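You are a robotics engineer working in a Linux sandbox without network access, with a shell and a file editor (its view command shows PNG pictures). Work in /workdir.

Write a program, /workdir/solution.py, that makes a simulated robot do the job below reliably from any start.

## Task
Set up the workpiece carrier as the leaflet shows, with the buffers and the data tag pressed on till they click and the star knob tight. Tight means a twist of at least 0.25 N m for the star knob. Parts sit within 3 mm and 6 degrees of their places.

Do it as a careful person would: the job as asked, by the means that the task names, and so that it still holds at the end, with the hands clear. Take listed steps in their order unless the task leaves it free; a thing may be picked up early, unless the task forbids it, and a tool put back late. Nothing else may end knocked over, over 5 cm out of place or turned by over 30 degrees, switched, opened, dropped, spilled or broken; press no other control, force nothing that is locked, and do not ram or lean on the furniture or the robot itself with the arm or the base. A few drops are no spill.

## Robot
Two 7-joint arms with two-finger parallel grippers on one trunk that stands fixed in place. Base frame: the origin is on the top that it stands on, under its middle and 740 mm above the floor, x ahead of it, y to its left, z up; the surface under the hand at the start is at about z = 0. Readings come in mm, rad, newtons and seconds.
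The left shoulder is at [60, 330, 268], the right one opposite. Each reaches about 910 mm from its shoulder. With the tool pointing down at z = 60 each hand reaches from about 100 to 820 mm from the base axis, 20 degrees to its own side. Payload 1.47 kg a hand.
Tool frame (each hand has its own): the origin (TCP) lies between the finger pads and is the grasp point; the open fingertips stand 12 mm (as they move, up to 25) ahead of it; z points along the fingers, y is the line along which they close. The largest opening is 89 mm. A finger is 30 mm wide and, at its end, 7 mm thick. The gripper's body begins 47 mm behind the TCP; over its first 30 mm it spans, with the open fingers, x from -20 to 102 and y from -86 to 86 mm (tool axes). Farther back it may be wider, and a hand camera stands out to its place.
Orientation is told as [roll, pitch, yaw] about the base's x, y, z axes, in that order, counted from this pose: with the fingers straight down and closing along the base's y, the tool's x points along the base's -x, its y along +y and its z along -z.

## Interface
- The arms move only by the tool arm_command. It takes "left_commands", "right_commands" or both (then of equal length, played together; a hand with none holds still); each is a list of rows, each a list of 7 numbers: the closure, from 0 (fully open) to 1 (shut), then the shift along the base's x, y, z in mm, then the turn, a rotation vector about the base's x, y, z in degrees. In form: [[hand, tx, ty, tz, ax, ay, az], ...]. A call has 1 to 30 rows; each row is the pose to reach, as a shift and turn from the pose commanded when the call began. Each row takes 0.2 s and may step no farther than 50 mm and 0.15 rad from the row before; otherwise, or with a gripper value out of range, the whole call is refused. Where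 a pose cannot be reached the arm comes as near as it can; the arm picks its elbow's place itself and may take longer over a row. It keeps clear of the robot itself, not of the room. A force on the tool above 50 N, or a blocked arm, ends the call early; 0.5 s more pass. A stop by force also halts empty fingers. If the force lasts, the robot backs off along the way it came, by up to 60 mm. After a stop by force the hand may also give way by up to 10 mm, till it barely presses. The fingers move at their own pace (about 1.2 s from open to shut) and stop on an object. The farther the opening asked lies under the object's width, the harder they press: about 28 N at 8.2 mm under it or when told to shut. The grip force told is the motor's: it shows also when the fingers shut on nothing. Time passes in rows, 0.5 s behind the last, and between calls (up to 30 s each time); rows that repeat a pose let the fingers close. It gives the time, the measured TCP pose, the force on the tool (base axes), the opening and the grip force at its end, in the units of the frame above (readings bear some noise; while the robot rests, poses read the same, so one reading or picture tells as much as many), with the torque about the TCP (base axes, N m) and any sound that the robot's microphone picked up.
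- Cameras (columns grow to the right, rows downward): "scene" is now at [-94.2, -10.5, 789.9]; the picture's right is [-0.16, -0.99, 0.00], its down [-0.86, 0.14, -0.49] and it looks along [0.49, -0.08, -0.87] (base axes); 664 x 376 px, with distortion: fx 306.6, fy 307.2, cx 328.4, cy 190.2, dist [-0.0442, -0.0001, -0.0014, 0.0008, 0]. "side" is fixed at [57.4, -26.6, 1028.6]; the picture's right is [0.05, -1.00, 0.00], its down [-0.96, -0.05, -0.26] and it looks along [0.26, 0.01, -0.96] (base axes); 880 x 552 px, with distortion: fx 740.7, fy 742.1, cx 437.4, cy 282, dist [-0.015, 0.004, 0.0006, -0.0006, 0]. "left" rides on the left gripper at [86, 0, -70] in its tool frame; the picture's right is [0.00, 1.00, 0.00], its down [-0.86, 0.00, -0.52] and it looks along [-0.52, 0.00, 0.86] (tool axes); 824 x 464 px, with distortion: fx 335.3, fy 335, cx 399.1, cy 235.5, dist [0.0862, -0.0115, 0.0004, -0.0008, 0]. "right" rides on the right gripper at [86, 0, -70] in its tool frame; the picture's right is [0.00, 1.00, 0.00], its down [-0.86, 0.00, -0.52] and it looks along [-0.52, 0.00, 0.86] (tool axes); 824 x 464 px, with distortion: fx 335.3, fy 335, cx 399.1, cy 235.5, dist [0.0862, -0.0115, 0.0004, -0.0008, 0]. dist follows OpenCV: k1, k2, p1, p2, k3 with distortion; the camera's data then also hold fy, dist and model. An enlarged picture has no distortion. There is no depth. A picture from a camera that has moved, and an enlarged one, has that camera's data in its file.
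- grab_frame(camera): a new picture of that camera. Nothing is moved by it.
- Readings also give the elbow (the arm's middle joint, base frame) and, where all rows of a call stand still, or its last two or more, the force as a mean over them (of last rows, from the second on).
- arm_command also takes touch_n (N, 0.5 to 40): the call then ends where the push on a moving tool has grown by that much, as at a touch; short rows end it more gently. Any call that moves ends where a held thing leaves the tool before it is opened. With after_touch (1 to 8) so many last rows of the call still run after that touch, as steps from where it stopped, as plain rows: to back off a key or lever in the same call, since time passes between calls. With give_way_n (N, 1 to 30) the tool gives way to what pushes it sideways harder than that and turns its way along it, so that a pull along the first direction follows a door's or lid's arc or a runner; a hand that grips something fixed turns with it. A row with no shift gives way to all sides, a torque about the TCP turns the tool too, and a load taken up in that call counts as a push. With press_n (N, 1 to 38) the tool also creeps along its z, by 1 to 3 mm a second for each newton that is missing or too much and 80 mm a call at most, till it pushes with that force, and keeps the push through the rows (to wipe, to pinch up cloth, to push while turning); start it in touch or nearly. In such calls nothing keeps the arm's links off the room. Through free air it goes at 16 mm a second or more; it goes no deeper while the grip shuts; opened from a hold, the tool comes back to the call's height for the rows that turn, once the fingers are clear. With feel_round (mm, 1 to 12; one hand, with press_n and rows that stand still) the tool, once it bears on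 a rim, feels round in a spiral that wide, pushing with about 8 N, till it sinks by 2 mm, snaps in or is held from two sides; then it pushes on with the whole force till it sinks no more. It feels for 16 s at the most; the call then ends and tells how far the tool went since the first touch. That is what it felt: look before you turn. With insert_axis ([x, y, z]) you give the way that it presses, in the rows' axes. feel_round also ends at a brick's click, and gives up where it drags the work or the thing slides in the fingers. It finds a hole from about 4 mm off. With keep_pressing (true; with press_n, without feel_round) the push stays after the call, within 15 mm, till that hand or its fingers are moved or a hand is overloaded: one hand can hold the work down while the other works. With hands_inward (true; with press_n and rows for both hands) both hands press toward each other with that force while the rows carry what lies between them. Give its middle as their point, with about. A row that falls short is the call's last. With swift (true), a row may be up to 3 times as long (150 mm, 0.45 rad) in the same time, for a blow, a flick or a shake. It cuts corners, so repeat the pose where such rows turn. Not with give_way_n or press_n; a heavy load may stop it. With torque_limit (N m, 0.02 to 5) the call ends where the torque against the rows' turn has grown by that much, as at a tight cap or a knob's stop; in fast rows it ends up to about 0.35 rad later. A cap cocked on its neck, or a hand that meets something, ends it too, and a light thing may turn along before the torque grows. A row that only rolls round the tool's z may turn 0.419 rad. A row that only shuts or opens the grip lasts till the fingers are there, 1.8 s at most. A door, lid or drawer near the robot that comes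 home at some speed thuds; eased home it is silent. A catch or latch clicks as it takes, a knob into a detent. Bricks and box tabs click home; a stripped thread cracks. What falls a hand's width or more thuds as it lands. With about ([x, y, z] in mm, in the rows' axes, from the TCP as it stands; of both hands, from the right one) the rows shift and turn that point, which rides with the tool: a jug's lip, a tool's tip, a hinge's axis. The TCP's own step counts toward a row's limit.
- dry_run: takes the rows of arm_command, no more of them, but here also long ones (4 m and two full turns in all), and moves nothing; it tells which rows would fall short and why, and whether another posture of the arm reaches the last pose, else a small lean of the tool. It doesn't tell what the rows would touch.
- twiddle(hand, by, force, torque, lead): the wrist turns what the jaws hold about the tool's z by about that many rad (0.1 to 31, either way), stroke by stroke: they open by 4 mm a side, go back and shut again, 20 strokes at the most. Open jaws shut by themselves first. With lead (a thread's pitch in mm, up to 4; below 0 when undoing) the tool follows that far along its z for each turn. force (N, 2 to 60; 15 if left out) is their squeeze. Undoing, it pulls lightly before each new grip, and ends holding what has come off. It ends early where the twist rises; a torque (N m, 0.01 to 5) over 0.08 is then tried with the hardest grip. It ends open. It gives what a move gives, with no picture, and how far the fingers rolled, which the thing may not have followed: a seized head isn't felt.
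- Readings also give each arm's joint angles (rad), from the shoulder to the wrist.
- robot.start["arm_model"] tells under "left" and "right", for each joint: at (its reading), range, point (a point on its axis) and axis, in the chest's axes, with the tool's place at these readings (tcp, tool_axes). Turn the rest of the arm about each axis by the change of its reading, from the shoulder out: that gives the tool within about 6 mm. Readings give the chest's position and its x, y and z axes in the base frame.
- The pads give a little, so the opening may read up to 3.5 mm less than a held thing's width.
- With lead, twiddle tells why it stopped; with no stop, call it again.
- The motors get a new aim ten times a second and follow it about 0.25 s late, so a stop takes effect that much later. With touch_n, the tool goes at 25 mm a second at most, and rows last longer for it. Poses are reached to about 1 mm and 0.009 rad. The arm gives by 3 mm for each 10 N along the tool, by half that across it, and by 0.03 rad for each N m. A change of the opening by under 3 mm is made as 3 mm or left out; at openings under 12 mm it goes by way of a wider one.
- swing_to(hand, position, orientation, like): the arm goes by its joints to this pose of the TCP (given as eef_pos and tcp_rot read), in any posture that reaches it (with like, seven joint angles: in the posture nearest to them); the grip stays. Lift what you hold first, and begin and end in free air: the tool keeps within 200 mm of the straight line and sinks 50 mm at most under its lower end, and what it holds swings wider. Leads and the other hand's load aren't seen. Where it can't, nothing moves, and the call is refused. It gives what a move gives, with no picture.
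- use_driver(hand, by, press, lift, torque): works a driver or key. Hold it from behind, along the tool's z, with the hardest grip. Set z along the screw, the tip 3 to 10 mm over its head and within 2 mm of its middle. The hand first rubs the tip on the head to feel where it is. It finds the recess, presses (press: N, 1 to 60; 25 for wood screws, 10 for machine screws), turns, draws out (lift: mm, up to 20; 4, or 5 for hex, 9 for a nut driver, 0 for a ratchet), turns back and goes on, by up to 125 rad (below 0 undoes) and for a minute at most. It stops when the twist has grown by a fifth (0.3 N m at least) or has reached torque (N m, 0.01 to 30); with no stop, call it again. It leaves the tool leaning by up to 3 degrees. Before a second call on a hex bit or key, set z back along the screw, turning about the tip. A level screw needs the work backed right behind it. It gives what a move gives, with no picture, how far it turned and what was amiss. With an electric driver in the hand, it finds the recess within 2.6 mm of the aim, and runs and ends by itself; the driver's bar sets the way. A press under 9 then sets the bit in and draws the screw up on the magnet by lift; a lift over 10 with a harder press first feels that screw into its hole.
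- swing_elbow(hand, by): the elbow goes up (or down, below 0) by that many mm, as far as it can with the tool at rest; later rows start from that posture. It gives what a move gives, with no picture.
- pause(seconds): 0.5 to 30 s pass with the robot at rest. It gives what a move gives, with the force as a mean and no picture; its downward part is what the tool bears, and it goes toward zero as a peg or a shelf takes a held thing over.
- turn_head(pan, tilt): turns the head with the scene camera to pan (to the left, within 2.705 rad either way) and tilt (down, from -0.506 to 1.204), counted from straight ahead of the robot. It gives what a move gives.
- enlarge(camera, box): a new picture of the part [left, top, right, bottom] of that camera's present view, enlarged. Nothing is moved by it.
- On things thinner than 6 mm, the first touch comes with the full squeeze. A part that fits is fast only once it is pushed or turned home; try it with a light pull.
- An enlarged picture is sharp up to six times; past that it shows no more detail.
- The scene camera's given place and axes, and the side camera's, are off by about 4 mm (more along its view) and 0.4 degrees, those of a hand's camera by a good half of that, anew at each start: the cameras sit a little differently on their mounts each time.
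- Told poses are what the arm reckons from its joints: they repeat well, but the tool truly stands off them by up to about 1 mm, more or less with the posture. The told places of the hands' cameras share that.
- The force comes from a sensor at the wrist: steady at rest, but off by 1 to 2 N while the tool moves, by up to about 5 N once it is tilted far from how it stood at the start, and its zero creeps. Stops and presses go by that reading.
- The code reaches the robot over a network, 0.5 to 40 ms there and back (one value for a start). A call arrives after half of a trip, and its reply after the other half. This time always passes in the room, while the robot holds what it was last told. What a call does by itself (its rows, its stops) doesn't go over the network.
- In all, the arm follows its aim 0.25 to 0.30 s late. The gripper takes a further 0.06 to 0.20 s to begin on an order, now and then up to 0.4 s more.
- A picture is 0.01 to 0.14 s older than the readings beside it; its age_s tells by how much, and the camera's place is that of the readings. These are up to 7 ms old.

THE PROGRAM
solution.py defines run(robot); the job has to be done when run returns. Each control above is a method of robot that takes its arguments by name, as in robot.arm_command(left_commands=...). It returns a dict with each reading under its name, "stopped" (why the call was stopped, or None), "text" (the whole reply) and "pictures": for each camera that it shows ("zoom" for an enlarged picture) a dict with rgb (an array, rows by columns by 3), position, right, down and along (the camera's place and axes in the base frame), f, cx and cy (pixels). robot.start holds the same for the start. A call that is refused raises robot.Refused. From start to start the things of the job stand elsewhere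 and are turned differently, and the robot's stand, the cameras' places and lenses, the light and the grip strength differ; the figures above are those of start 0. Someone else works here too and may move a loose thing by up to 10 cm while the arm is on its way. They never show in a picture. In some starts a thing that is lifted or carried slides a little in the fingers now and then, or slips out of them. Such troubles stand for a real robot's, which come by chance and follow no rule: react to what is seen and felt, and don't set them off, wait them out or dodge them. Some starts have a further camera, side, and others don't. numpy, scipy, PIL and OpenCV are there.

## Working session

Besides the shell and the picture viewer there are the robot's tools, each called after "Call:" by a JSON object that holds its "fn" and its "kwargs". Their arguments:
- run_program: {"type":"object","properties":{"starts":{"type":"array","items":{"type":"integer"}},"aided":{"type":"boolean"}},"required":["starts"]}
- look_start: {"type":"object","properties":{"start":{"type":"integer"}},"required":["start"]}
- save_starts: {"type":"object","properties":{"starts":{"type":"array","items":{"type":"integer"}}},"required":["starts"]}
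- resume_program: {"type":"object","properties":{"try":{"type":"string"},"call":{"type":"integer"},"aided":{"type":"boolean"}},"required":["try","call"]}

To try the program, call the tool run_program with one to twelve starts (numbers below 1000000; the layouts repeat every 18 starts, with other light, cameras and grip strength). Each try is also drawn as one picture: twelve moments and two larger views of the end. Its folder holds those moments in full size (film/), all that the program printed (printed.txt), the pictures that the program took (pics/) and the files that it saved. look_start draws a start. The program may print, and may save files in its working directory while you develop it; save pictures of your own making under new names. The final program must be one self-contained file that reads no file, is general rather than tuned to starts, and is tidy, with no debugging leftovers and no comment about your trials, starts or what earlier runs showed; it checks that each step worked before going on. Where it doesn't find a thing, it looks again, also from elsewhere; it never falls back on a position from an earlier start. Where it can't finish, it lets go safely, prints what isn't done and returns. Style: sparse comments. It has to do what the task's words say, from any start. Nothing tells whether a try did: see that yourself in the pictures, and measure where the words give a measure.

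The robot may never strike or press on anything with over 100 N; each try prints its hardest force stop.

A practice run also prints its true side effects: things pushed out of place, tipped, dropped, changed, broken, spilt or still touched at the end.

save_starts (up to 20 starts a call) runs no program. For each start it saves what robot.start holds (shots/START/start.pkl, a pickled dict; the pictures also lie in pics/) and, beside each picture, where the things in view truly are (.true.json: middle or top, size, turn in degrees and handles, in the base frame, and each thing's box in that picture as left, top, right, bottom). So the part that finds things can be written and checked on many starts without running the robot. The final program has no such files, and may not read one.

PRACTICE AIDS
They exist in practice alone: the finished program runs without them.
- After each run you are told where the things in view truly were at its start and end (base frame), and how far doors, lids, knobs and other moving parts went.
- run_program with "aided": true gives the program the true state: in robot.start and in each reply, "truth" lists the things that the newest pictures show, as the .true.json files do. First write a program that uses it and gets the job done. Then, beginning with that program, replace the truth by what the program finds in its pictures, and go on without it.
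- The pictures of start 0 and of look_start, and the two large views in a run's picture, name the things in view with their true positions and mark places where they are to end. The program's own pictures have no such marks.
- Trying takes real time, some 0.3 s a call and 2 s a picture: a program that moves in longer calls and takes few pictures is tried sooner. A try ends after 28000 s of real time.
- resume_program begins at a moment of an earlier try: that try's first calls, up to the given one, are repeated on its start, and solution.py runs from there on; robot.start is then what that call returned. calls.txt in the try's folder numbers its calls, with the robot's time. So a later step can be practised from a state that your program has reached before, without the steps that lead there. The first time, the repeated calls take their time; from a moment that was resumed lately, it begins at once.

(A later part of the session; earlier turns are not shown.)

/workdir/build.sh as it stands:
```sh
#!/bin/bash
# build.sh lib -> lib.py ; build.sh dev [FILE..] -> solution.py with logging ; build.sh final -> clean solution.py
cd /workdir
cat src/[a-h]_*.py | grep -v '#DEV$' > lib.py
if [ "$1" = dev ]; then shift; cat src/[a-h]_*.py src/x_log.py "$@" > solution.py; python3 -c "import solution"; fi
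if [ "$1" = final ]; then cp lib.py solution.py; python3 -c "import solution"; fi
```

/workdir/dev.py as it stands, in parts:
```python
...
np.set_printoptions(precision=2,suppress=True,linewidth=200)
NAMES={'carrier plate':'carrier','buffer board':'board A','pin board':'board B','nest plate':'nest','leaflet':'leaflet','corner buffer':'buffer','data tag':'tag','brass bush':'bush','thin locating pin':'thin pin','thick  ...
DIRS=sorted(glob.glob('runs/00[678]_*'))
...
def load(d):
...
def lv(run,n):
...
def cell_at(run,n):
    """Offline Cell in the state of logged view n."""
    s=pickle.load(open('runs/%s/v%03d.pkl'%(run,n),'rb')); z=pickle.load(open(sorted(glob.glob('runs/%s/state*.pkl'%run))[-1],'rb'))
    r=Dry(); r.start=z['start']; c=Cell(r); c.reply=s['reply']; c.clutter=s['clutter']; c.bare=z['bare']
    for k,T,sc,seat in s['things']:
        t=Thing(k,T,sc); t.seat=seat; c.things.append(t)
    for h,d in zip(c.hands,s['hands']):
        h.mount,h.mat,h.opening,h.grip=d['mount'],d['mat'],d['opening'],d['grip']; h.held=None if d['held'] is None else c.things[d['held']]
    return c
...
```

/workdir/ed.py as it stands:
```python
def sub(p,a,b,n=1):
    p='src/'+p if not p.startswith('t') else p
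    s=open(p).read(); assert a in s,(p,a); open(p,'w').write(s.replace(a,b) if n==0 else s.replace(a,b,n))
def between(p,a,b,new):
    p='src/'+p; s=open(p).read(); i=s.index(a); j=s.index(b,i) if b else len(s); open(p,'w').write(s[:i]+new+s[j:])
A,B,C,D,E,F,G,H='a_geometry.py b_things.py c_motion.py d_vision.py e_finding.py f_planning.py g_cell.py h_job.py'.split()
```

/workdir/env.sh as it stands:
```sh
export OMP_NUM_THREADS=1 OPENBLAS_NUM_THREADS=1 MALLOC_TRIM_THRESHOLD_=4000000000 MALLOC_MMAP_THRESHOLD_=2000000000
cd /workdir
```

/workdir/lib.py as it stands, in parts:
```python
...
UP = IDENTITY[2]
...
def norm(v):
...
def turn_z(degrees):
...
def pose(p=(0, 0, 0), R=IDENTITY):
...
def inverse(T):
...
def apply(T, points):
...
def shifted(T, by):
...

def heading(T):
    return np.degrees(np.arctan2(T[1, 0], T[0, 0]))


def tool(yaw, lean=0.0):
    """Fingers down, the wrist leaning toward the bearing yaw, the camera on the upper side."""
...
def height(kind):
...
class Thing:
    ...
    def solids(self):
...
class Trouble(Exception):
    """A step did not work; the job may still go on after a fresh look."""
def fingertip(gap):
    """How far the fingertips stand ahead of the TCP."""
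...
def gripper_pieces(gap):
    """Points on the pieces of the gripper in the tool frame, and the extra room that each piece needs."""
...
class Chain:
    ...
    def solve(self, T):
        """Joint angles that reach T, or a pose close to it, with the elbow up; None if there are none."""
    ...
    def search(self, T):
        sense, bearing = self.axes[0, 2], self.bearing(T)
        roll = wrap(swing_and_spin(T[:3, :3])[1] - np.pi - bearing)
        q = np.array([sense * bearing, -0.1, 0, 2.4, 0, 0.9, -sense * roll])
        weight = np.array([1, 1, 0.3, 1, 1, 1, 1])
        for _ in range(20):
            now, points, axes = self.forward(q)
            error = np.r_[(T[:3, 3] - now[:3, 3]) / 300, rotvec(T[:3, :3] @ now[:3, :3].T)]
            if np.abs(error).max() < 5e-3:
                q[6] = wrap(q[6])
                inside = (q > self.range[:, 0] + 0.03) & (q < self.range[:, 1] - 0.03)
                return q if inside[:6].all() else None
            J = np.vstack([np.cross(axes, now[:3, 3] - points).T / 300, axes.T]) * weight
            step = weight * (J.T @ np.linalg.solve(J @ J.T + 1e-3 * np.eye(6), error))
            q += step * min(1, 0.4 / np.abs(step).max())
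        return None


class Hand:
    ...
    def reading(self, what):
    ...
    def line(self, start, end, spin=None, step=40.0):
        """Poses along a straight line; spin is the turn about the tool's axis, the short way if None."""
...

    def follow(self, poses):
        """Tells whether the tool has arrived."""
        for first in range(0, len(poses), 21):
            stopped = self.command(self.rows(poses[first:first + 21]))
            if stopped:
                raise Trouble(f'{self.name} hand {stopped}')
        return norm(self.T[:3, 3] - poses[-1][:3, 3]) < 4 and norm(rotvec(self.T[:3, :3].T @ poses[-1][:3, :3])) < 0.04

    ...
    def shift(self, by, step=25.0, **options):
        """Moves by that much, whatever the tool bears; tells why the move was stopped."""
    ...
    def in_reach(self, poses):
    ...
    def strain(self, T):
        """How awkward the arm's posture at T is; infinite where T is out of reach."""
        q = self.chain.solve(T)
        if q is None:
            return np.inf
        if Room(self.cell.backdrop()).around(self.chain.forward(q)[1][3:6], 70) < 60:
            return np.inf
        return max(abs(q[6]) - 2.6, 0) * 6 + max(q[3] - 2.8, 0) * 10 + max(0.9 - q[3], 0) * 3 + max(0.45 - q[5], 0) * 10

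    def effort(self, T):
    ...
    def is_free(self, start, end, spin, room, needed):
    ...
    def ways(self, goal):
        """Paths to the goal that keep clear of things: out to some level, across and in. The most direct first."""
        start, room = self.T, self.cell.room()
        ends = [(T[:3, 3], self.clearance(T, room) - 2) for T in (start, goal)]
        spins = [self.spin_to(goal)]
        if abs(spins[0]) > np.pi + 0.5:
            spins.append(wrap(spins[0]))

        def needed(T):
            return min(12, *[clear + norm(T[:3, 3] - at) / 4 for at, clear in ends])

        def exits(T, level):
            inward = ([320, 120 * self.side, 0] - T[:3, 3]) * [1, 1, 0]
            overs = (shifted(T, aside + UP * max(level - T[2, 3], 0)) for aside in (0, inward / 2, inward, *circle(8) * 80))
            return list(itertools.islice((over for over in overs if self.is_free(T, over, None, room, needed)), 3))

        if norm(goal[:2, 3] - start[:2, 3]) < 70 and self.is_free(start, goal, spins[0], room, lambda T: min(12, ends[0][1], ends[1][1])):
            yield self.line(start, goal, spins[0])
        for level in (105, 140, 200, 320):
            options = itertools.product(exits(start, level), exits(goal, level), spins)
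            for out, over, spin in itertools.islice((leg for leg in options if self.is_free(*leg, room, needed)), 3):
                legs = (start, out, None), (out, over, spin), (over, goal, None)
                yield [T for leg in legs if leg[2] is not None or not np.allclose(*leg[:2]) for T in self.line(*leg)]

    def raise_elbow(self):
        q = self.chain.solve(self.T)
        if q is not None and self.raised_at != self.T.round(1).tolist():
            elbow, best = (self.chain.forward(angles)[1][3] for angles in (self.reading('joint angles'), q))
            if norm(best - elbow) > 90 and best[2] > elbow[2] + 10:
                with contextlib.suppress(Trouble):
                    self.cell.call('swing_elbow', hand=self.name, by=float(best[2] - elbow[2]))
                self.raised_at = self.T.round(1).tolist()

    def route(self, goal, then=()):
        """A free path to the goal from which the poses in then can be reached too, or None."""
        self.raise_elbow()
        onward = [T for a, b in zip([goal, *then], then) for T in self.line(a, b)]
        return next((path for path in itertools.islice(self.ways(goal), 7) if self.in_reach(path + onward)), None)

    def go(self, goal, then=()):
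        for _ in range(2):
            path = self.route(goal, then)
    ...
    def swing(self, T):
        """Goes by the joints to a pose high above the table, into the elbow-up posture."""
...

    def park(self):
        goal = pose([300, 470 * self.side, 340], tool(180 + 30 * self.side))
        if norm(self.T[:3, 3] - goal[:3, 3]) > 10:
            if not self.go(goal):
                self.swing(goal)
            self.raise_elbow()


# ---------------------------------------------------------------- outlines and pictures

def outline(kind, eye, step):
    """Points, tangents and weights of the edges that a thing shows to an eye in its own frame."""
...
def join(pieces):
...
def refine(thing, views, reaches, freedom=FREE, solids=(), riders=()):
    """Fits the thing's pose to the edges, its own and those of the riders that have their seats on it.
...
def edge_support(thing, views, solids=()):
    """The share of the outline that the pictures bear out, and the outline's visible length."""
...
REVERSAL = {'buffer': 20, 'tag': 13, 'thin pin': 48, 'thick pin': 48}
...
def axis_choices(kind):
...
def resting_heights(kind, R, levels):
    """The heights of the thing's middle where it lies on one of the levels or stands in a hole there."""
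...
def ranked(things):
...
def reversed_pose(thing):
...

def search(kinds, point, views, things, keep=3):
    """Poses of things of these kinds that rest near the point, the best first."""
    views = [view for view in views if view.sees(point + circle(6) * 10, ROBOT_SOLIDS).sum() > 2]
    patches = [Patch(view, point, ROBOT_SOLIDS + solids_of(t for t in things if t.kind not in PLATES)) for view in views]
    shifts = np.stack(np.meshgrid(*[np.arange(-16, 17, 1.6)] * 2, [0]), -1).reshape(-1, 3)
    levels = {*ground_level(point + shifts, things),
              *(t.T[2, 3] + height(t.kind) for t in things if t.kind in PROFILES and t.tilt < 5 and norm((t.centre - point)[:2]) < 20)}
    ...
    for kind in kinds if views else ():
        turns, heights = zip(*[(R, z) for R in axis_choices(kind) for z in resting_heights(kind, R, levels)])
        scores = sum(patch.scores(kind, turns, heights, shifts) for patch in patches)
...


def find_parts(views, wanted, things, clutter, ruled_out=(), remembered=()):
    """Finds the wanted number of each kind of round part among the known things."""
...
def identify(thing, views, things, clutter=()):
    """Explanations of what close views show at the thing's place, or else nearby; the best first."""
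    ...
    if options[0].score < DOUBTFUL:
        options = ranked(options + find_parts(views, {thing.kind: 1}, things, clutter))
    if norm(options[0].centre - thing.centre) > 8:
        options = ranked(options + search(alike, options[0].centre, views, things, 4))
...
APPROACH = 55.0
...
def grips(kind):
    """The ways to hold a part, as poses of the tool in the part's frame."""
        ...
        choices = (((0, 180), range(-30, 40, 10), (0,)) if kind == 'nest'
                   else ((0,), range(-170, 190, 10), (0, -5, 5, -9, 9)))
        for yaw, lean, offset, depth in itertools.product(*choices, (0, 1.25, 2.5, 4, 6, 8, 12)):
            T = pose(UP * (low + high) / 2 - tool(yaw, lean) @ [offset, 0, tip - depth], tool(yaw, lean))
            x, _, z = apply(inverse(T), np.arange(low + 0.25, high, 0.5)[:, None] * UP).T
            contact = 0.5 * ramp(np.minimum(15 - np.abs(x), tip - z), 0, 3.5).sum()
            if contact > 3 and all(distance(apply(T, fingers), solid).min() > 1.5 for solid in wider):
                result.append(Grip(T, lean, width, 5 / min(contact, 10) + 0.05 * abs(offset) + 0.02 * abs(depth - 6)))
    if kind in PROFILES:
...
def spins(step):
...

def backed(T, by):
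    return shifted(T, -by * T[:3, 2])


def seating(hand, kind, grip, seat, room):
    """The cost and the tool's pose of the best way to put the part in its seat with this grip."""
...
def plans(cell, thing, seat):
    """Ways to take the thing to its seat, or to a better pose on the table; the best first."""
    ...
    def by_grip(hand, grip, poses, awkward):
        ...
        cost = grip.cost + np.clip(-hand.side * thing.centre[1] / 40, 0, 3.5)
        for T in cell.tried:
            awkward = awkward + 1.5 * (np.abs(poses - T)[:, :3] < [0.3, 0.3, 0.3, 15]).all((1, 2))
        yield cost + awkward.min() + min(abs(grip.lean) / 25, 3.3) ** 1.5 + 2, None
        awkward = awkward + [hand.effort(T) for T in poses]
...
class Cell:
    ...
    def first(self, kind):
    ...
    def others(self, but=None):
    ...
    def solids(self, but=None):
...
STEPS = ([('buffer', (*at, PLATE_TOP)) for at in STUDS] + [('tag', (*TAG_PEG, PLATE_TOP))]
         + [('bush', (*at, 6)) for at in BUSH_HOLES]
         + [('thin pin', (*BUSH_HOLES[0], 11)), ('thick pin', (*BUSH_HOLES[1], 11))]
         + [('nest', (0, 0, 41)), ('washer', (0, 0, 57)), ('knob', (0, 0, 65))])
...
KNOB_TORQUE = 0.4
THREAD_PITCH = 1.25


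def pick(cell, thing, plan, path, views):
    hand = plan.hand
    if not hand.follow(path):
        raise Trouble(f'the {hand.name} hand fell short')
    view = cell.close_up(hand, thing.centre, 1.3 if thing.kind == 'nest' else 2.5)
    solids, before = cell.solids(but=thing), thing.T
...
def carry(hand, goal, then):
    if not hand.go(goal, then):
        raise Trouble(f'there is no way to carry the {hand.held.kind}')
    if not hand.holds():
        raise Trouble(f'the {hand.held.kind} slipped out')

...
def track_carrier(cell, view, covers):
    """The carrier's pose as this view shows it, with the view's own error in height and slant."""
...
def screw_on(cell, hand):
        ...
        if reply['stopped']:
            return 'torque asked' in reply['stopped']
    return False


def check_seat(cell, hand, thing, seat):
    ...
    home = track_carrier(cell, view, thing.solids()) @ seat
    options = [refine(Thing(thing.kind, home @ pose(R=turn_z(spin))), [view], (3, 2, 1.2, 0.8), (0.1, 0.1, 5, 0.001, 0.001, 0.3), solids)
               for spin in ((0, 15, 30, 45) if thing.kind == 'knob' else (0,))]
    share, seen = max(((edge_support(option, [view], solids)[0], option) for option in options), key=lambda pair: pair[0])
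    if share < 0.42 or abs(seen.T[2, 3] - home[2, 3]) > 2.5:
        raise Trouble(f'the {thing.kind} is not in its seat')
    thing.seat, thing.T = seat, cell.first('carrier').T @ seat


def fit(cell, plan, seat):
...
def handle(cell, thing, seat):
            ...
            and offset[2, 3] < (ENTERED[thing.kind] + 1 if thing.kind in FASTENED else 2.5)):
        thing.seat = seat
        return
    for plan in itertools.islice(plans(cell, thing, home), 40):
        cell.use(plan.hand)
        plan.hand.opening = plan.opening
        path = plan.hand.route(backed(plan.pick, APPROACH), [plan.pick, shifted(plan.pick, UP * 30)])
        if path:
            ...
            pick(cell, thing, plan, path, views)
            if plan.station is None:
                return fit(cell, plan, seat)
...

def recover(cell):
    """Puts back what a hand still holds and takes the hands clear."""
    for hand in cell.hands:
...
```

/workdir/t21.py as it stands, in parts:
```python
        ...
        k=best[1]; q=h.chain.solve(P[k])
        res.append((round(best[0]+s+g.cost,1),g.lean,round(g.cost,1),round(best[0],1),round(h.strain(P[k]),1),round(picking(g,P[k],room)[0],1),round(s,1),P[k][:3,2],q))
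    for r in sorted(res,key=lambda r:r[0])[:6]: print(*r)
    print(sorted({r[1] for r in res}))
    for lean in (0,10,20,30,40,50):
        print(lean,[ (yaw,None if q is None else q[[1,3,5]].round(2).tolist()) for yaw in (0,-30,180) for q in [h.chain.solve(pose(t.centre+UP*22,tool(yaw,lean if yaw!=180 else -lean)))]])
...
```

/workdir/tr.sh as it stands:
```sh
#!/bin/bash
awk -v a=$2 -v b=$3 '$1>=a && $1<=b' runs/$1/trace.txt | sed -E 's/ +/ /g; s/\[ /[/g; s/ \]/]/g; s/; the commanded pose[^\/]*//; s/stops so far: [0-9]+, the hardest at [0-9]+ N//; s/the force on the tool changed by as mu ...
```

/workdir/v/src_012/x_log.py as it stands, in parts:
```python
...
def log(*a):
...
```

```bash
cd /workdir && for r in 012_start64 017_start62 017_start69 017_start43 017_start37; do echo $r; grep -B1 twiddle runs/$r/trace.txt | sed -E 's/ +/ /g; s/\[ /[/g; s/ \]/]/g; s/stops so far: [0-9]+, the hardest at [0-9]+ N//; s/\{[^}]*\}//' | cut -c1-420; done
```

```text
012_start64
 719.0 arm_com r 12  [297.2 4.6 112.4] F [0.5 -1.1 1.2] gap 40.7 q [-0.5 -0.2 1.5 2.4 0.3 0.8 -0.5] stopped in row 7 (right hand): the force on the tool changed by as much as was asked; the commanded pose now lies on the row's line, as far along as the tool got
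 786.1 twiddle r 0  [290.6 8.9 113.1] F [-0.5 -0.1 0.1] gap 60.9 q [-0.6 -0.5 1.5 2.4 0.6 0.9 2.8] fingers rolled: 19.199 / strokes: 7
 854.3 twiddle r 0  [288.4 10.4 118.1] F [-0.3 0. 0.3] gap 0.0 q [0.2 -0. 0.8 2.4 -0. 0.8 -0.1] fingers rolled: 12.741 / strokes: 5 / stopped: the grip shut on nothing
--
 863.5 arm_com r 7  [292.4 8.8 105.7] F [-0.5 0.1 0.5] gap 56.5 q [0.2 -0. 0.7 2.4 0. 0.7 -0.1] 
 902.3 twiddle r 0  [292.2 7.6 105.1] F [-0.3 0. 0.] gap 60.5 q [0.4 -0. 0.6 2.4 0. 0.7 -0.4] fingers rolled: 6.842 / strokes: 5 / stopped: the twist at the wrist rose to the torque asked for
017_start62
 830.5 arm_com r 11  [354. 14.3 114.9] F [0.3 -0.2 1.7] gap 40.9 q [2.8 -0.3 -1.9 2.3 -0.3 0.8 -0.9]  / stopped in row 7 (right hand): the force on the tool changed by as much as was asked; the commanded pose now lies on the row's line, as far along as the tool got
 901.8 twiddle r 0  [353.6 13.8 114.8] F [-0.1 0.4 0.6] gap 60.5 q [2.8 -0.2 -2. 2.3 -0.2 0.8 2.7]  / fingers rolled: 19.373 / strokes: 7
 932.5 twiddle r 0  [358.4 14.9 121.5] F [0. 0.2 1.1] gap 0.0 q [2.6 -0.8 -1.6 2.2 -0.9 1.1 0.]  / fingers rolled: 3.142 / strokes: 2 / stopped: the grip shut on nothing
--
1002.0 arm_com l 7  [352.2 14.7 110.9] F [-0.2 0.3 -0.1] gap 56.0 q [0.3 0.1 0.5 2.4 -0. 0.7 0.3] 
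1070.7 twiddle l 0  [352.4 16.3 107.2] F [0.5 0.2 -0.4] gap 58.9 q [0.3 0.1 0.5 2.4 -0. 0.7 -2.6]  / fingers rolled: 18.675 / strokes: 7
1096.2 twiddle l 0  [352.6 16.3 107.1] F [0.3 0.4 -0.2] gap 58.9 q [0.4 0. 0.4 2.4 -0. 0.7 0.6]  / fingers rolled: 0.803 / strokes: 2 / stopped: the twist at the wrist rose to the torque asked for
017_start69
 689.5 arm_com l 11  [297. 5. 114.8] F [-0.6 0.2 0.1] gap 40.8 q [0.4 -0.1 0.5 2.5 0. 0.7 0.7]  / stopped in row 7 (left hand): the force on the tool changed by as much as was asked; the commanded pose now lies on the row's line, as far along as the tool got
 759.2 twiddle l 0  [297.5 5.1 112.7] F [-0.4 0.2 0.5] gap 60.8 q [0.6 -0.1 0.4 2.5 0. 0.7 -2.6]  / fingers rolled: 19.024 / strokes: 7
 828.0 twiddle l 0  [296.9 4.2 110.1] F [-0.4 -0.2 0.] gap 60.8 q [0.6 -0.1 0.4 2.5 0. 0.7 -2.6]  / fingers rolled: 15.708 / strokes: 6
 877.5 twiddle l 0  [296.8 5. 109.] F [-0.3 0.4 0.2] gap 60.4 q [0.4 -0.1 0.5 2.5 0. 0.7 0.7]  / fingers rolled: 6.737 / strokes: 5 / stopped: the twist at the wrist rose to the torque asked for
017_start43
 628.9 arm_com l 6  [269.4 -34.8 111.7] F [-0.3 -0.2 1.5] gap 40.8 q [0.5 0. 0.5 2.4 -0. 0.7 0.4]  / stopped in row 3 (left hand): the force on the tool changed by as much as was asked; the commanded pose now lies on the row's line, as far along as the tool got
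 697.7 twiddle l 0  [269.7 -34.8 107.9] F [-0.3 -0.1 0.5] gap 60.3 q [0.5 0. 0.5 2.4 -0. 0.7 -2.6]  / fingers rolled: 18.675 / strokes: 7
 764.5 twiddle l 0  [269.7 -35.1 104.1] F [0.2 0.3 0.4] gap 60.3 q [0.5 0. 0.6 2.4 -0. 0.7 -2.6]  / fingers rolled: 15.708 / strokes: 6
 801.7 twiddle l 0  [269. -34.6 102.9] F [-0.1 0.2 0.6] gap 60.3 q [0.5 0. 0.5 2.4 -0. 0.7 0.6]  / fingers rolled: 3.595 / strokes: 4 / stopped: the twist at the wrist rose to the torque asked for
017_start37
 588.4 arm_com l 11  [329.5 -97.1 111.1] F [-0.6 0.8 0.4] gap 40.9 q [0.3 0.4 0.8 2.1 -0.3 0.9 1.3]  / stopped in row 7 (left hand): the force on the tool changed by as much as was asked; the commanded pose now lies on the row's line, as far along as the tool got
 656.2 twiddle l 0  [329.9 -96.7 107.1] F [-0.3 0.1 0.] gap 60.7 q [-0.1 0.6 1.2 2. -0.7 1. -3.]  / fingers rolled: 20.246 / strokes: 7
 722.3 twiddle l 0  [329.7 -97.1 104.4] F [-0.3 0.3 -0.1] gap 60.7 q [0. 0.5 1.1 2. -0.6 0.9 -2.9]  / fingers rolled: 15.533 / strokes: 6
 749.0 twiddle l 0  [329.7 -96. 103.8] F [-0.2 0. 0.] gap 60.7 q [0.3 0.4 0.8 2.1 -0.4 0.8 -1.7]  / fingers rolled: 2.304 / strokes: 3 / stopped: the twist at the wrist rose to the torque asked for
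```

```bash
cd /workdir && . ./env.sh && cat > t22.py <<'E'
from dev import *
import collections
res=collections.defaultdict(list)
for f in sorted(glob.glob('runs/01[27]*/o*_seat_*.jpg')):
    run,name=f.split('/')[1:]; n=int(name[1:4]); kind={'thinpin':'thin pin','thickpin':'thick pin'}.get(name[10:-4],name[10:-4])
    if kind not in REVERSAL: continue
    c=cell_at(run,n); v=lv(run,n)
    step=max(int(s[-6:-4]) for s in glob.glob('runs/%s/state*.pkl'%run) if pickle.load(open(s,'rb'))['reply']['time']<v.s['reply']['time'])
    seat=pose(STEPS[step][1]); home0=c.first('carrier').T@seat
    thing=min((t for t in c.things if t.kind==kind),key=lambda t:norm(t.T[:3,3]-home0[:3,3])); thing.seat=None; solids=c.solids(but=thing)
    try: home=track_carrier(c,v,thing.solids())@seat
    except Trouble: continue
    out=[]
    for T in (home,reversed_pose(Thing(kind,home))):
        o=refine(Thing(kind,T),[v],(3,2,1.2,0.8),(0.1,0.1,5,0.001,0.001,0.3),solids)
        s,l=edge_support(o,[v],solids); out+=[s,(s-0.3)*l]
    res[kind].append((out[0]-out[2],out[1]-out[3],run[:3]+run[-2:],n))
for k,r in res.items():
    print(k,len(r),' '.join('%.2f/%.0f(%s:%d)'%x for x in sorted(r)[:9]),'median %.2f'%np.median([x[0] for x in r]))
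E
timeout 550 python3 t22.py
```

```text
buffer 158 0.01/0(01743:27) 0.05/12(01245:36) 0.05/13(01245:34) 0.06/12(01268:13) 0.06/13(01738:34) 0.06/13(01268:22) 0.06/14(01741:22) 0.06/14(01268:20) 0.06/14(01245:13) median 0.07
tag 40 -0.03/15(01268:41) -0.01/27(01753:41) 0.15/93(01742:41) 0.16/99(01748:45) 0.17/103(01767:41) 0.17/102(01754:43) 0.18/100(01737:41) 0.18/102(01741:43) 0.18/101(01767:43) median 0.19
thin pin 20 -0.07/-9(01249:88) 0.03/-0(01738:58) 0.04/7(01762:71) 0.04/9(01737:61) 0.06/11(01247:67) 0.07/11(01245:72) 0.07/13(01268:103) 0.07/13(01264:62) 0.07/13(01767:61) median 0.07
thick pin 18 0.30/55(01743:72) 0.34/62(01767:76) 0.35/64(01264:67) 0.35/52(01752:67) 0.36/53(01762:76) 0.37/58(01738:63) 0.37/67(01258:77) 0.37/56(01769:69) 0.37/68(01268:111) median 0.38
```

```bash
cd /workdir && grep -h "inspect thin pin" runs/017*/log.txt | sed -E "s/ +/ /g; s/'thin pin', //g" | cut -c1-200; grep -h "inspect tag" runs/017*/log.txt | sed -E "s/ +/ /g; s/'tag', //g" | cut -c1-200; cat v/b1_?.txt | grep "thin pin" | head -30 | cut -c1-200
```

```text
 426.1 inspect thin pin [ 248.22 -225.99 27.52] [57, 58] [(0, 69), (0, 69), (180, 16), ('washer', 57, -1)] [ 248.5 -225.64 27.58]
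 379.5 inspect thin pin [ 196.47 -316.07 27.14] [54, 55] [(0, 76), (0, 76), (0, 75), (180, 52)] [ 197.4 -316.62 28.1 ]
 432.5 inspect thin pin [ 196.97 -185.24 32.59] [54, 55] [(0, 60), (0, 60), (180, 36), (5, -23)] [ 197.17 -186.26 32.85]
 681.8 inspect thin pin [ 159.39 -182.58 11.8 ] [80, 81] [(90, 101), (90, 88), (90, 88), (88, 27)] [ 159.56 -178.39 10.8 ]
 461.1 inspect thin pin [ 200.24 -375.98 26.6 ] [63, 64] [(0, 79), (0, 79), (180, 37), ('washer', 67, -19)] [ 200. -375.58 28.02]
 428.4 inspect thin pin [ 220.59 -209.51 32.64] [58, 59] [(1, 44), (1, 44), (180, 28), ('washer', 70, -9)] [ 220.99 -209.59 34.24]
 490.5 inspect thin pin [ 283.08 -399.63 11.91] [58, 59] [(91, 77), (90, 62), (90, 62), (92, 24)] [ 283.42 -400.18 10.74]
 654.7 inspect thin pin [ 259.4 -205.94 30.83] [73, 74] [(0, 55), (0, 54), (180, 32), ('washer', 69, -23)] [ 259.08 -205.38 32.98]
 355.3 inspect thin pin [ 248.26 -249.03 27.53] [54, 55] [(0, 79), (0, 78), (0, 78), (180, 48)] [ 248.27 -249.3 27.58]
 558.1 inspect thin pin [ 324.29 -205.03 33.58] [67, 68] [(0, 62), (0, 62), (180, 38), (4, -7)] [ 324.15 -204.93 32.67]
 376.1 inspect thin pin [ 284.97 -168.18 11.06] [54, 55] [(90, 95), (90, 77), (90, 76), (92, 62)] [ 283.16 -168.34 11.97]
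 428.1 inspect thin pin [ 475.97 -524.42 11.97] [57, 58] [(90, 95), (90, 94), (91, 79), (94, 40)] [ 477.1 -526.06 11.06]
 525.1 inspect thin pin [ 192.94 -191.83 11. ] [60, 61] [(90, 87), (90, 76), (91, 59), (92, 43)] [ 194.03 -190.69 12.31]
 267.9 inspect tag [267.6 178.25 19.91] [37, 38] [(0, 191), (0, 191), (177, 82), (177, 82)] [267.94 178.17 18.5 ]
 252.0 inspect tag [283.69 318.99 19.82] [37, 38] [(0, 195), (0, 195), (0, 195), (0, 195)] [283.67 318.24 20.28]
 316.3 inspect tag [219.49 417.07 19.33] [37, 38] [(0, 192), (0, 191), (0, 191), (3, 181)] [219.11 416.35 19.13]
 254.3 inspect tag [255.17 280.08 20.94] [37, 38] [(0, 185), (0, 185), (0, 184), (0, 184)] [255.69 279.68 20.61]
 353.3 inspect tag [244.6 287.84 20.79] [46, 47] [(0, 197), (1, 196), (0, 196), (0, 196)] [244.66 288.95 19.89]
 318.4 inspect tag [266.28 282.76 20.54] [41, 42] [(0, 187), (0, 186), (1, 186), (4, 171)] [266.25 282.22 20.05]
 288.0 inspect tag [239.74 335.43 20.06] [35, 36] [(1, 185), (1, 184), (3, 175), (177, 81)] [239.62 335.25 19.32]
 279.9 inspect tag [286.43 361.83 19.11] [37, 38] [(0, 196), (0, 196), (0, 195), (7, 140)] [286.67 362.09 20.24]
 268.6 inspect tag [368.49 130.57 19.08] [37, 38] [(1, 199), (1, 199), (1, 199), (178, 89)] [367.95 130.67 19.68]
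 342.9 inspect tag [340.71 353.79 20.55] [44, 45] [(0, 185), (1, 185), (177, 79), (23, 55)] [340.83 354.31 20.48]
 289.2 inspect tag [324.88 299.03 19.59] [37, 38] [(0, 191), (0, 191), (0, 191), (0, 191)] [324.66 298.31 20.08]
 312.6 inspect tag [274.68 159.28 14.79] [37, 38] [(90, 138), (89, 128), (90, 89), (90, 89)] [274.2 158.33 15.3 ]
 367.7 inspect tag [451.91 52.14 13.59] [40, 41] [(0, 191), (0, 190), (0, 190), (0, 190)] [449.44 53.28 7.42]
```

```bash
cd /workdir && . ./env.sh && python3 - <<'E'
from ed import *
# reach near the shoulders
sub(C,"inside = (q > self.range[:, 0] + 0.03) & (q < self.range[:, 1] - 0.03)","inside = (q > self.range[:, 0] + 0.03) & (q < self.range[:, 1] + [-0.03, -0.03, -0.03, 0.06, -0.03, -0.03, 0])")
sub(C,"""        return max(abs(q[6]) - 2.6, 0) * 6 + max(q[3] - 2.8, 0) * 10 + max(0.9 - q[3], 0) * 3 + max(0.45 - q[5], 0) * 10
""","""        crowded = max(230 - norm(backed(T, 150)[:2, 3] - [60, -330 * self.side]), 0) / 25
        return crowded + np.maximum([abs(q[6]) - 2.6, q[3] - 2.8, 0.9 - q[3], 0.45 - q[5]], 0) @ [6, 7, 3, 10]
""")
sub(F,'''def backed(T, by):
    return shifted(T, -by * T[:3, 2])


''','')
sub(A,'''def heading(T):''','''def backed(T, by):
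    return shifted(T, -by * T[:3, 2])


def heading(T):''')
sub(F,"else ((0,), range(-170, 190, 10), (0, -5, 5, -9, 9)))","else ((0,), range(-170, 190, 10), (0, -5, 5, -9, 9, -12, 12)))")
sub(F,"""            T = pose(UP * (low + high) / 2 - tool(yaw, lean) @""","""            if abs(offset) > 10 and not 20 <= -lean * np.sign(offset) <= 40:
                continue
            T = pose(UP * (low + high) / 2 - tool(yaw, lean) @""")
sub(F,"5 / min(contact, 10) + 0.05 * abs(offset) + 0.02 * abs(depth - 6)","5 / min(contact, 10) + 0.05 * abs(offset) + 0.5 * (abs(offset) > 10) + 0.02 * abs(depth - 6)")
sub(F,"""        for T in cell.tried:
            awkward = awkward + 1.5 * (np.abs(poses - T)[:, :3] < [0.3, 0.3, 0.3, 15]).all((1, 2))
""","""        for T in (plan.pick for plan in cell.tried if plan.hand is hand):
            awkward = awkward + 0.6 + 1.5 * (np.abs(poses - T)[:, :3] < [0.3, 0.3, 0.3, 15]).all((1, 2))
""")
# ways
between(C,"        for level in (105, 140, 200, 320):","    def raise_elbow","""        def crossings(level):
            return (leg for leg in itertools.product(exits(start, level), exits(goal, level), spins)
                    if self.is_free(*leg, room, needed))

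        levels = functools.lru_cache(None)(crossings)
        for level in (105, 140, 200, 320) * 6:
            for out, over, spin in itertools.islice(levels(level), 3):
                legs = (start, out, None), (out, over, spin), (over, goal, None)
                yield [T for leg in legs if leg[2] is not None or not np.allclose(*leg[:2]) for T in self.line(*leg)]

""")
sub(C,"""            yield self.line(start, goal, spins[0])
        def""","""            yield self.line(start, goal, spins[0])

        def""")
sub(C,"""        return next((path for path in itertools.islice(self.ways(goal), 7) if self.in_reach(path + onward)), None)""",
"""        paths = itertools.islice(self.ways(goal), 50 if self.held else 7)
        return next((path for path in paths if self.in_reach(path + onward)), None)""")
sub(C,"""            self.raise_elbow()
""","""            self.raise_elbow()
            if abs(self.reading('joint angles')[2]) > 1.8:
                with contextlib.suppress(Trouble):
                    self.swing(goal)
                log('unflip', self.name, self.reading('joint angles')) #DEV
""",1) if False else None
s=open('src/'+C).read()
s=s[:s.index("    def park(self):")]+'''    def park(self):
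        goal = pose([300, 470 * self.side, 340], tool(180 + 30 * self.side))
        if norm(self.T[:3, 3] - goal[:3, 3]) > 10:
            if not self.go(goal):
                self.swing(goal)
            self.raise_elbow()
            if abs(self.reading('joint angles')[2]) > 1.8:
                with contextlib.suppress(Trouble):
                    self.swing(goal)
                log('unflip', self.name, self.reading('joint angles')) #DEV
'''
open('src/'+C,'w').write(s)
# pick: re-check the descent
sub(H,"""def pick(cell, thing, plan, path, views):
    hand = plan.hand
    if not hand.follow(path):
        raise Trouble(f'the {hand.name} hand fell short')
""","""def pick(cell, thing, plan, views):
    hand = plan.hand
""")
between(H,"        path = plan.hand.route(backed(plan.pick","            if plan.station is None:","""        above, onward = backed(plan.pick, APPROACH), [plan.pick, shifted(plan.pick, UP * 30)]
        log('plan', plan.hand.name, round(plan.cost, 2), 'b', plan.grip.lean, 'w', plan.grip.width, round(plan.opening - plan.grip.width), 'final' * (plan.station is None), plan.pick[:3, 2], plan.place[:3, 3].round(), plan.place[:3, 2]) #DEV
        if plan.hand.go(above, onward) and plan.hand.in_reach(plan.hand.legs([above, *onward])):
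            cell.tried.append(plan)
            pick(cell, thing, plan, views)
""")
sub(C,"""        onward = [T for a, b in zip([goal, *then], then) for T in self.line(a, b)]
""","""        onward = self.legs([goal, *then])
""")
sub(C,"""    def follow(self, poses):""","""    def legs(self, corners):
        return [T for a, b in zip(corners, corners[1:]) for T in self.line(a, b)]

    def follow(self, poses):""")
sub(H,"""        raise Trouble(f'there is no way to carry the {hand.held.kind}')
""","""        raise Trouble(f'there is no way to carry the {hand.held.kind}')
    hand.raise_elbow()
""")
# knob
sub(H,"""            return 'torque asked' in reply['stopped']
""","""            return 'torque asked' in reply['stopped']
        hand.shift(UP * min(KNOB_LEVEL - hand.T[2, 3], 0), step=3, touch_n=6)
""")
sub(H,"THREAD_PITCH = 1.25\n","KNOB_LEVEL = STEPS[-1][1][2] + height('knob') + fingertip(40) - 13\nTHREAD_PITCH = 1.25\n")
sub(H,"""        thing.seat = seat
        return
""","""        thing.seat = seat
        cell.fast &= thing.kind != 'knob' or offset[2, 3] < 2.5
        return
""")
# seat: reversal
sub(H,"""    options = [refine(Thing(thing.kind, home @ pose(R=turn_z(spin))), [view], (3, 2, 1.2, 0.8), (0.1, 0.1, 5, 0.001, 0.001, 0.3), solids)
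               for spin in ((0, 15, 30, 45) if thing.kind == 'knob' else (0,))]
    share, seen = max(((edge_support(option, [view], solids)[0], option) for option in options), key=lambda pair: pair[0])
""","""
    def fitting(T):
        option = refine(Thing(thing.kind, T), [view], (3, 2, 1.2, 0.8), (0.1, 0.1, 5, 0.001, 0.001, 0.3), solids)
        share, length = edge_support(option, [view], solids)
        return (share - 0.3) * length, share, option

    score, share, seen = max((fitting(home @ pose(R=turn_z(spin))) for spin in range(0, 60 if thing.kind == 'knob' else 1, 15)),
                             key=lambda option: option[1])
""")
sub(H,"""        raise Trouble(f'the {thing.kind} is not in its seat')
""","""        raise Trouble(f'the {thing.kind} is not in its seat')
    if thing.kind in REVERSAL and fitting(reversed_pose(Thing(thing.kind, home)))[0] > score + 3:
        raise Trouble(f'the {thing.kind} may be upside down')
""")
sub(H,"            recover(cell)\n","            with contextlib.suppress(Trouble):\n                recover(cell)\n")
# doubtful: perched poses
sub(E,"def search(kinds, point, views, things, keep=3):","def search(kinds, point, views, things, keep=3, perches=(0,)):")
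sub(E,"for R in axis_choices(kind) for z in resting_heights(kind, R, levels)])","for R in axis_choices(kind) for z in np.add.outer(resting_heights(kind, R, levels), perches).ravel()])")
sub(E,"""        options = ranked(options + find_parts(views, {thing.kind: 1}, things, clutter))
""","""        options = ranked(options + search([thing.kind], thing.centre, views, things, 6, (-9, -5, 5))
                         + find_parts(views, {thing.kind: 1}, things, clutter))
""")
E
./build.sh lib && cat > t23.py <<'E'
from dev import *
run='017_start53'; c=cell_at(run,57); t=[x for x in c.things if x.kind=='bush' and x.seat is None][0]
for ns in ((56,57),(56,57,58)):
    t0=time.time(); print([(o.kind,round(o.tilt),round(o.score),o.centre) for o in identify(t,[lv(run,n) for n in ns],c.others(but=t),c.clutter)[:3]],time.time()-t0)
for run,n in (('017_start52',74),('017_start41',70),('017_start42',96)):
    c=cell_at(run,n); t=c.first('washer'); t.T=pose(t.T[:3,3]*[1,1,0]+UP*12.5); t0=time.time()
    for p in itertools.islice(plans(c,t,c.first('carrier').T@pose((0,0,57))),4): print(round(time.time()-t0,1),p.hand.name,round(p.cost,1),p.grip.lean,inverse(p.grip.T)[:3,3],p.station is None,p.pick[:3,2],p.pick[:3,0],p.hand.chain.solve(p.pick))
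E
timeout 550 python3 t23.py
```

```text
[('bush', 32, 93, array([ 313.15, -296.84,   29.91])), ('bush', 156, 21, array([ 313.05, -297.34,   37.98])), ('bush', 156, 21, array([ 313.03, -297.34,   37.96]))] 5.106539726257324
[('bush', 32, 89, array([ 313.01, -296.78,   29.8 ])), ('bush', 32, 89, array([ 313.  , -296.77,   29.79])), ('bush', 57, 29, array([ 313.81, -295.75,   33.24]))] 7.805930137634277
1.4 right 10.2 0 [ 0.    0.   26.38] True [ 0.  0. -1.] [0.5  0.87 0.  ] [ 1.32  0.73  0.    1.56 -0.    0.85  0.28]
1.4 right 10.3 0 [ 0.    0.   26.38] True [ 0.  0. -1.] [0.71 0.71 0.  ] [ 1.32  0.73  0.    1.56 -0.    0.85  0.54]
1.4 right 10.3 0 [ 0.    0.   26.38] True [ 0.  0. -1.] [0.26 0.97 0.  ] [ 1.32  0.73  0.    1.56 -0.    0.85  0.02]
1.4 right 10.3 0 [ 0.    0.   26.38] True [ 0.  0. -1.] [0.87 0.5  0.  ] [ 1.32  0.73  0.    1.56 -0.    0.85  0.8 ]
1.5 right 11.4 0 [ 0.    0.   26.38] True [ 0.  0. -1.] [0.97 0.26 0.  ] [1.36 0.94 0.   1.18 0.   1.02 1.1 ]
1.6 right 11.4 0 [ 0.    0.   26.38] True [ 0.  0. -1.] [1. 0. 0.] [1.36 0.94 0.   1.18 0.   1.02 1.36]
1.6 right 11.4 0 [-5.    0.   26.38] True [ 0.  0. -1.] [0.97 0.26 0.  ] [1.36 0.94 0.   1.18 0.   1.02 1.1 ]
1.6 right 11.5 0 [-5.    0.   26.38] True [ 0.  0. -1.] [1. 0. 0.] [1.36 0.94 0.   1.18 0.   1.02 1.36]
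0.7 left 4.7 0 [ 0.    0.   26.38] True [ 0.  0. -1.] [-0.71 -0.71  0.  ] [ 0.52 -0.46  0.    3.12 -0.    0.48 -1.83]
0.7 left 4.8 0 [ 0.    0.   26.38] True [ 0.  0. -1.] [-0.5  -0.87  0.  ] [ 0.52 -0.46  0.    3.12 -0.    0.48 -1.57]
0.7 left 4.9 0 [ 0.    0.   26.38] True [ 0.  0. -1.] [-0.26 -0.97  0.  ] [ 0.52 -0.46  0.    3.12 -0.    0.48 -1.31]
0.7 left 4.9 0 [ 0.    0.   26.38] True [ 0.  0. -1.] [-0. -1.  0.] [ 0.52 -0.46 -0.    3.12 -0.    0.48 -1.05]
```

```bash
cd /workdir && . ./env.sh && sed -i 's/UP\*13/UP*12.2/; s/for lean in (0,10,20,30,40,50)/for lean in (5,10,15)/; s/round(s,1),P/round(s,1),inverse(g.T)[:3,3],P/' t21.py && timeout 500 python3 t21.py | head -24; python3 - <<'E'
from dev import *
for g in grips('washer'):
    if g.lean in (20,30): 
        p=apply(g.T,gripper_pieces(31)[0][0]); print(g.lean,apply(inverse(g.T),[0,0,4]),round(g.cost,1),p[:,2].min().round(2))
E
```

```text
[210.85 270.28  16.2 ] 0.00011459665254114654
inf -20 2.4 inf 2.9 inf inf [13.37  0.   26.14] [ 0.09  0.33 -0.94] [ 0.68 -0.66  0.01  3.21 -0.44  0.79 -0.8 ]
inf -10 1.7 inf 2.8 inf inf [ 9.69  0.   26.32] [-0.09  0.15 -0.98] [ 0.46 -0.68  0.    3.2  -0.14  0.76 -0.48]
inf 0 1.3 inf inf 0.0 0.9 [ 0.    0.   26.38] [ 0.  0. -1.] None
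inf 0 1.5 inf inf 0.8 1.0 [-5.    0.   26.38] [ 0.  0. -1.] None
inf 0 1.5 inf inf 0.0 0.9 [ 5.    0.   26.38] [ 0.  0. -1.] None
inf 0 1.7 inf inf inf 1.0 [-9.    0.   26.38] [ 0.  0. -1.] None
[-20, -10, 0, 10, 20]
5 [(0, None), (-30, None), (180, None)]
10 [(0, [-0.61, 3.17, 0.74]), (-30, [-0.6, 3.16, 0.75]), (180, [-0.61, 3.17, 0.74])]
15 [(0, [-0.49, 3.1, 0.78]), (-30, [-0.48, 3.09, 0.79]), (180, [-0.49, 3.1, 0.78])]
[202.94 331.88  16.2 ] 0.00011459665254114654
inf -20 2.4 inf 2.7 inf inf [13.37  0.   26.14] [-0.17  0.3  -0.94] [ 0.27 -0.64  0.01  3.18 -0.3   0.88 -0.54]
inf -10 1.7 inf inf inf inf [ 9.69  0.   26.32] [ 0.04  0.17 -0.98] None
inf 0 1.3 inf inf inf 1.0 [ 0.    0.   26.38] [ 0.  0. -1.] None
inf 0 1.5 inf inf inf 1.1 [-5.    0.   26.38] [ 0.  0. -1.] None
inf 0 1.5 inf inf inf 1.0 [ 5.    0.   26.38] [ 0.  0. -1.] None
inf 0 1.7 inf inf inf 1.1 [-9.    0.   26.38] [ 0.  0. -1.] None
[-20, -10, 0, 10, 20]
5 [(0, None), (-30, None), (180, None)]
10 [(0, None), (-30, None), (180, None)]
15 [(0, [-0.59, 3.15, 0.84]), (-30, [-0.62, 3.17, 0.84]), (180, [-0.58, 3.15, 0.84])]
[[-3.05  3.05]
 [-2.02  2.06]
20 [ 0.    0.   22.38] 1.3 -3.67
20 [ 0.    0.   20.88] 0.9 -5.08
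20 [-0.    0.   18.88] 0.7 -6.96
20 [-0.    0.   16.88] 0.8 -8.84
20 [ 0.    0.   12.88] 0.8 -12.6
20 [-5.    0.   22.38] 1.5 -1.96
20 [-5.    0.   20.88] 1.2 -3.37
20 [-5.    0.   18.88] 1.0 -5.25
20 [-5.    0.   16.88] 1.0 -7.13
20 [-5.    0.   12.88] 1.1 -10.89
20 [ 5.    0.   22.38] 1.5 -5.38
20 [ 5.    0.   20.88] 1.2 -6.79
20 [ 5.    0.   18.88] 1.0 -8.67
20 [ 5.    0.   16.88] 1.0 -10.55
20 [ 5.    0.   12.88] 1.1 -14.31
20 [-9.    0.   22.38] 1.7 -0.6
20 [-9.    0.   20.88] 1.4 -2.0
20 [-9.    0.   18.88] 1.2 -3.88
20 [-9.    0.   16.88] 1.2 -5.76
20 [-9.    0.   12.88] 1.3 -9.52
20 [ 9.    0.   22.38] 1.7 -6.75
20 [ 9.    0.   20.88] 1.4 -8.16
20 [ 9.    0.   18.88] 1.2 -10.04
20 [ 9.    0.   16.88] 1.2 -11.92
20 [ 9.    0.   12.88] 1.3 -15.68
20 [-12.     0.    22.38] 2.4 0.43
20 [-12.     0.    20.88] 2.1 -0.98
20 [-12.     0.    18.88] 2.0 -2.86
20 [-12.     0.    16.88] 2.0 -4.74
20 [-12.     0.    12.88] 2.1 -8.5
30 [ 0.    0.   22.38] 1.2 -5.94
30 [-0.    0.   20.88] 0.9 -7.24
30 [ 0.    0.   18.88] 0.7 -8.97
30 [ 0.    0.   16.88] 0.8 -10.7
30 [ 0.    0.   12.88] 0.8 -14.16
30 [-5.    0.   22.38] 1.5 -3.44
30 [-5.    0.   20.88] 1.1 -4.74
30 [-5.    0.   18.88] 1.0 -6.47
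30 [-5.    0.   16.88] 1.0 -8.2
30 [-5.    0.   12.88] 1.1 -11.66
30 [ 5.    0.   22.38] 1.5 -8.44
30 [ 5.    0.   20.88] 1.1 -9.74
30 [ 5.    0.   18.88] 1.0 -11.47
30 [ 5.    0.   16.88] 1.0 -13.2
30 [ 5.    0.   12.88] 1.1 -16.66
30 [-9.    0.   22.38] 1.7 -1.44
30 [-9.    0.   20.88] 1.3 -2.74
30 [-9.    0.   18.88] 1.2 -4.47
30 [-9.    0.   16.88] 1.2 -6.2
30 [-9.    0.   12.88] 1.3 -9.66
30 [ 9.    0.   22.38] 1.7 -10.44
30 [ 9.    0.   20.88] 1.3 -11.74
30 [ 9.    0.   18.88] 1.2 -13.47
30 [ 9.    0.   16.88] 1.2 -15.2
30 [ 9.    0.   12.88] 1.3 -18.66
30 [-12.     0.    22.38] 2.3 0.06
30 [-12.     0.    20.88] 2.1 -1.24
30 [-12.     0.    18.88] 2.0 -2.97
30 [-12.     0.    16.88] 2.1 -4.7
30 [-12.     0.    12.88] 2.1 -8.16
```

```bash
cd /workdir && . ./env.sh && python3 - <<'E'
from ed import *
sub(F,"if contact > 3 and all(","if contact > 2.7 and all(")
sub(F,"(0, 1.25, 2.5, 4, 6, 8, 12)","(0, 1.4, 2.5, 4, 6, 8, 12)")
E
./build.sh lib; sed -i 's/^for ns in .*/for ns in ():/' t23.py; timeout 500 python3 t23.py; python3 resume.py 017_start52 10 11
```

```text
1.0 left 6.8 -30 [14.    0.   26.95] True [-0.43  0.25 -0.87] [ 0.75 -0.43 -0.5 ] [ 0.43 -0.19  0.    2.86 -0.05  0.99 -0.05]
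1.0 left 6.8 -30 [14.    0.   26.95] True [-0.48  0.13 -0.87] [ 0.84 -0.22 -0.5 ] [ 0.33 -0.18 -0.    2.86  0.04  0.99  0.04]
1.0 left 6.9 -10 [ 9.69  0.   27.42] True [-0.15  0.09 -0.98] [ 0.85 -0.49 -0.17] [ 0.4  -0.64  0.    3.18 -0.03  0.78 -0.1 ]
1.0 left 6.9 -10 [ 9.69  0.   27.42] True [-0.12  0.12 -0.98] [ 0.7  -0.7  -0.17] [ 0.43 -0.65  0.    3.19 -0.08  0.77 -0.29]
0.7 left 7.3 -30 [14.    0.   26.95] True [-0.5  -0.   -0.87] [ 0.87  0.   -0.5 ] [-0.01 -0.25  0.    2.92 -0.    0.99 -0.  ]
0.7 left 7.4 -30 [14.    0.   26.95] True [-0.48  0.13 -0.87] [ 0.84 -0.22 -0.5 ] [ 0.1  -0.26  0.    2.93 -0.1   0.99 -0.09]
0.7 left 7.4 -30 [14.    0.   26.95] True [-0.48 -0.13 -0.87] [ 0.84  0.22 -0.5 ] [-0.11 -0.26 -0.    2.93  0.09  0.99  0.08]
0.8 left 7.5 -20 [13.37  0.   27.24] True [-0.34 -0.   -0.94] [ 0.94  0.   -0.34] [-0.01 -0.49  0.    3.08 -0.    0.9  -0.01]
0.7 left 4.7 0 [ 0.    0.   26.38] True [ 0.  0. -1.] [-0.71 -0.71  0.  ] [ 0.52 -0.46  0.    3.12 -0.    0.48 -1.83]
0.7 left 4.8 0 [ 0.    0.   26.38] True [ 0.  0. -1.] [-0.5  -0.87  0.  ] [ 0.52 -0.46  0.    3.12 -0.    0.48 -1.57]
0.7 left 4.9 0 [ 0.    0.   26.38] True [ 0.  0. -1.] [-0.26 -0.97  0.  ] [ 0.52 -0.46  0.    3.12 -0.    0.48 -1.31]
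0.7 left 4.9 0 [ 0.    0.   26.38] True [ 0.  0. -1.] [-0. -1.  0.] [ 0.52 -0.46 -0.    3.12 -0.    0.48 -1.05]
599.2 [['367', '599.2', 's', 'arm_command'], ['368', '599.3', 's', 'enlarge']]
```

Call:
{"fn": "resume_program", "kwargs": {"try": "017_start52", "call": 367}}

```text
start 52: the program ran to its end; ended at 841 s after 58 calls; force stops 1, the hardest at 50 N; side effects: none; picture: runs/020_start52/film.png
truly, at the start (base frame, mm): carrier plate middle [222.0, 14.0, 39.0], turned -101.0 degrees; brass bush middle [434.0, -148.0, 12.0], turned -75.0 degrees; thin locating pin middle [283.0, -399.0, 11.0], turned -6.0 degrees; brass bush middle [394.0, -294.0, 12.0], turned -158.0 degrees; thick locating pin middle [149.0, -205.0, 27.0], turned -159.0 degrees; nest plate middle [335.0, -235.0, 38.0], turned -90.0 degrees; thick washer middle [210.0, 270.0, 16.0], turned -90.0 degrees; corner buffer middle [339.0, 165.0, 18.0], turned -76.0 degrees; corner buffer middle [335.0, 225.0, 22.0], turned 90.0 degrees; corner buffer middle [278.0, 165.0, 18.0], turned 72.0 degrees; corner buffer middle [270.0, 225.0, 22.0], turned 90.0 degrees; star knob middle [200.0, 184.0, 26.0], turned -174.0 degrees; data tag middle [239.0, 335.0, 19.0], turned -97.0 degrees; blue t-shirt middle [471.0, 576.0, 46.0], its own corners (two of the hem, then the upper outer ends) [[373.0, 619.0, 2.0], [405.0, 601.0, 1.0], [374.0, 536.0, 31.0], [375.0, 551.0, 4.0]], the middle of its top edge [530.0, 555.0, 79.0], 13% lying open; leaflet middle [518.0, 126.0, 133.0], turned -89.0 degrees; orange wiper middle [252.0, 557.0, 19.0], its own corners [[153.0, 536.0, 26.0], [165.0, 613.0, 1.0], [351.0, 656.0, 1.0], [223.0, 513.0, 10.0]], 28% lying open
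truly, at the end (base frame, mm): carrier plate middle [223.0, 17.0, 39.0], turned -102.0 degrees; brass bush middle [215.0, -18.0, 17.0], turned -71.0 degrees; thin locating pin middle [230.0, 53.0, 37.0], turned 26.0 degrees; brass bush middle [230.0, 52.0, 18.0], turned -72.0 degrees; thick locating pin middle [216.0, -18.0, 37.0], turned 95.0 degrees; nest plate middle [222.0, 18.0, 49.0], turned -102.0 degrees; thick washer middle [223.0, 17.0, 61.0], turned 143.0 degrees; corner buffer middle [177.0, 113.0, 30.0], turned 160.0 degrees; corner buffer middle [303.0, 86.0, 30.0], turned 66.0 degrees; corner buffer middle [143.0, -52.0, 30.0], turned -90.0 degrees; corner buffer middle [268.0, -78.0, 30.0], turned 55.0 degrees; star knob middle [223.0, 17.0, 79.0], turned 85.0 degrees; data tag middle [167.0, 29.0, 27.0], turned 160.0 degrees; pin board middle [270.0, -235.0, 15.0], turned -90.0 degrees; buffer board middle [270.0, 270.0, 9.0], turned -90.0 degrees; leaflet middle [518.0, 126.0, 133.0], turned -89.0 degrees
```

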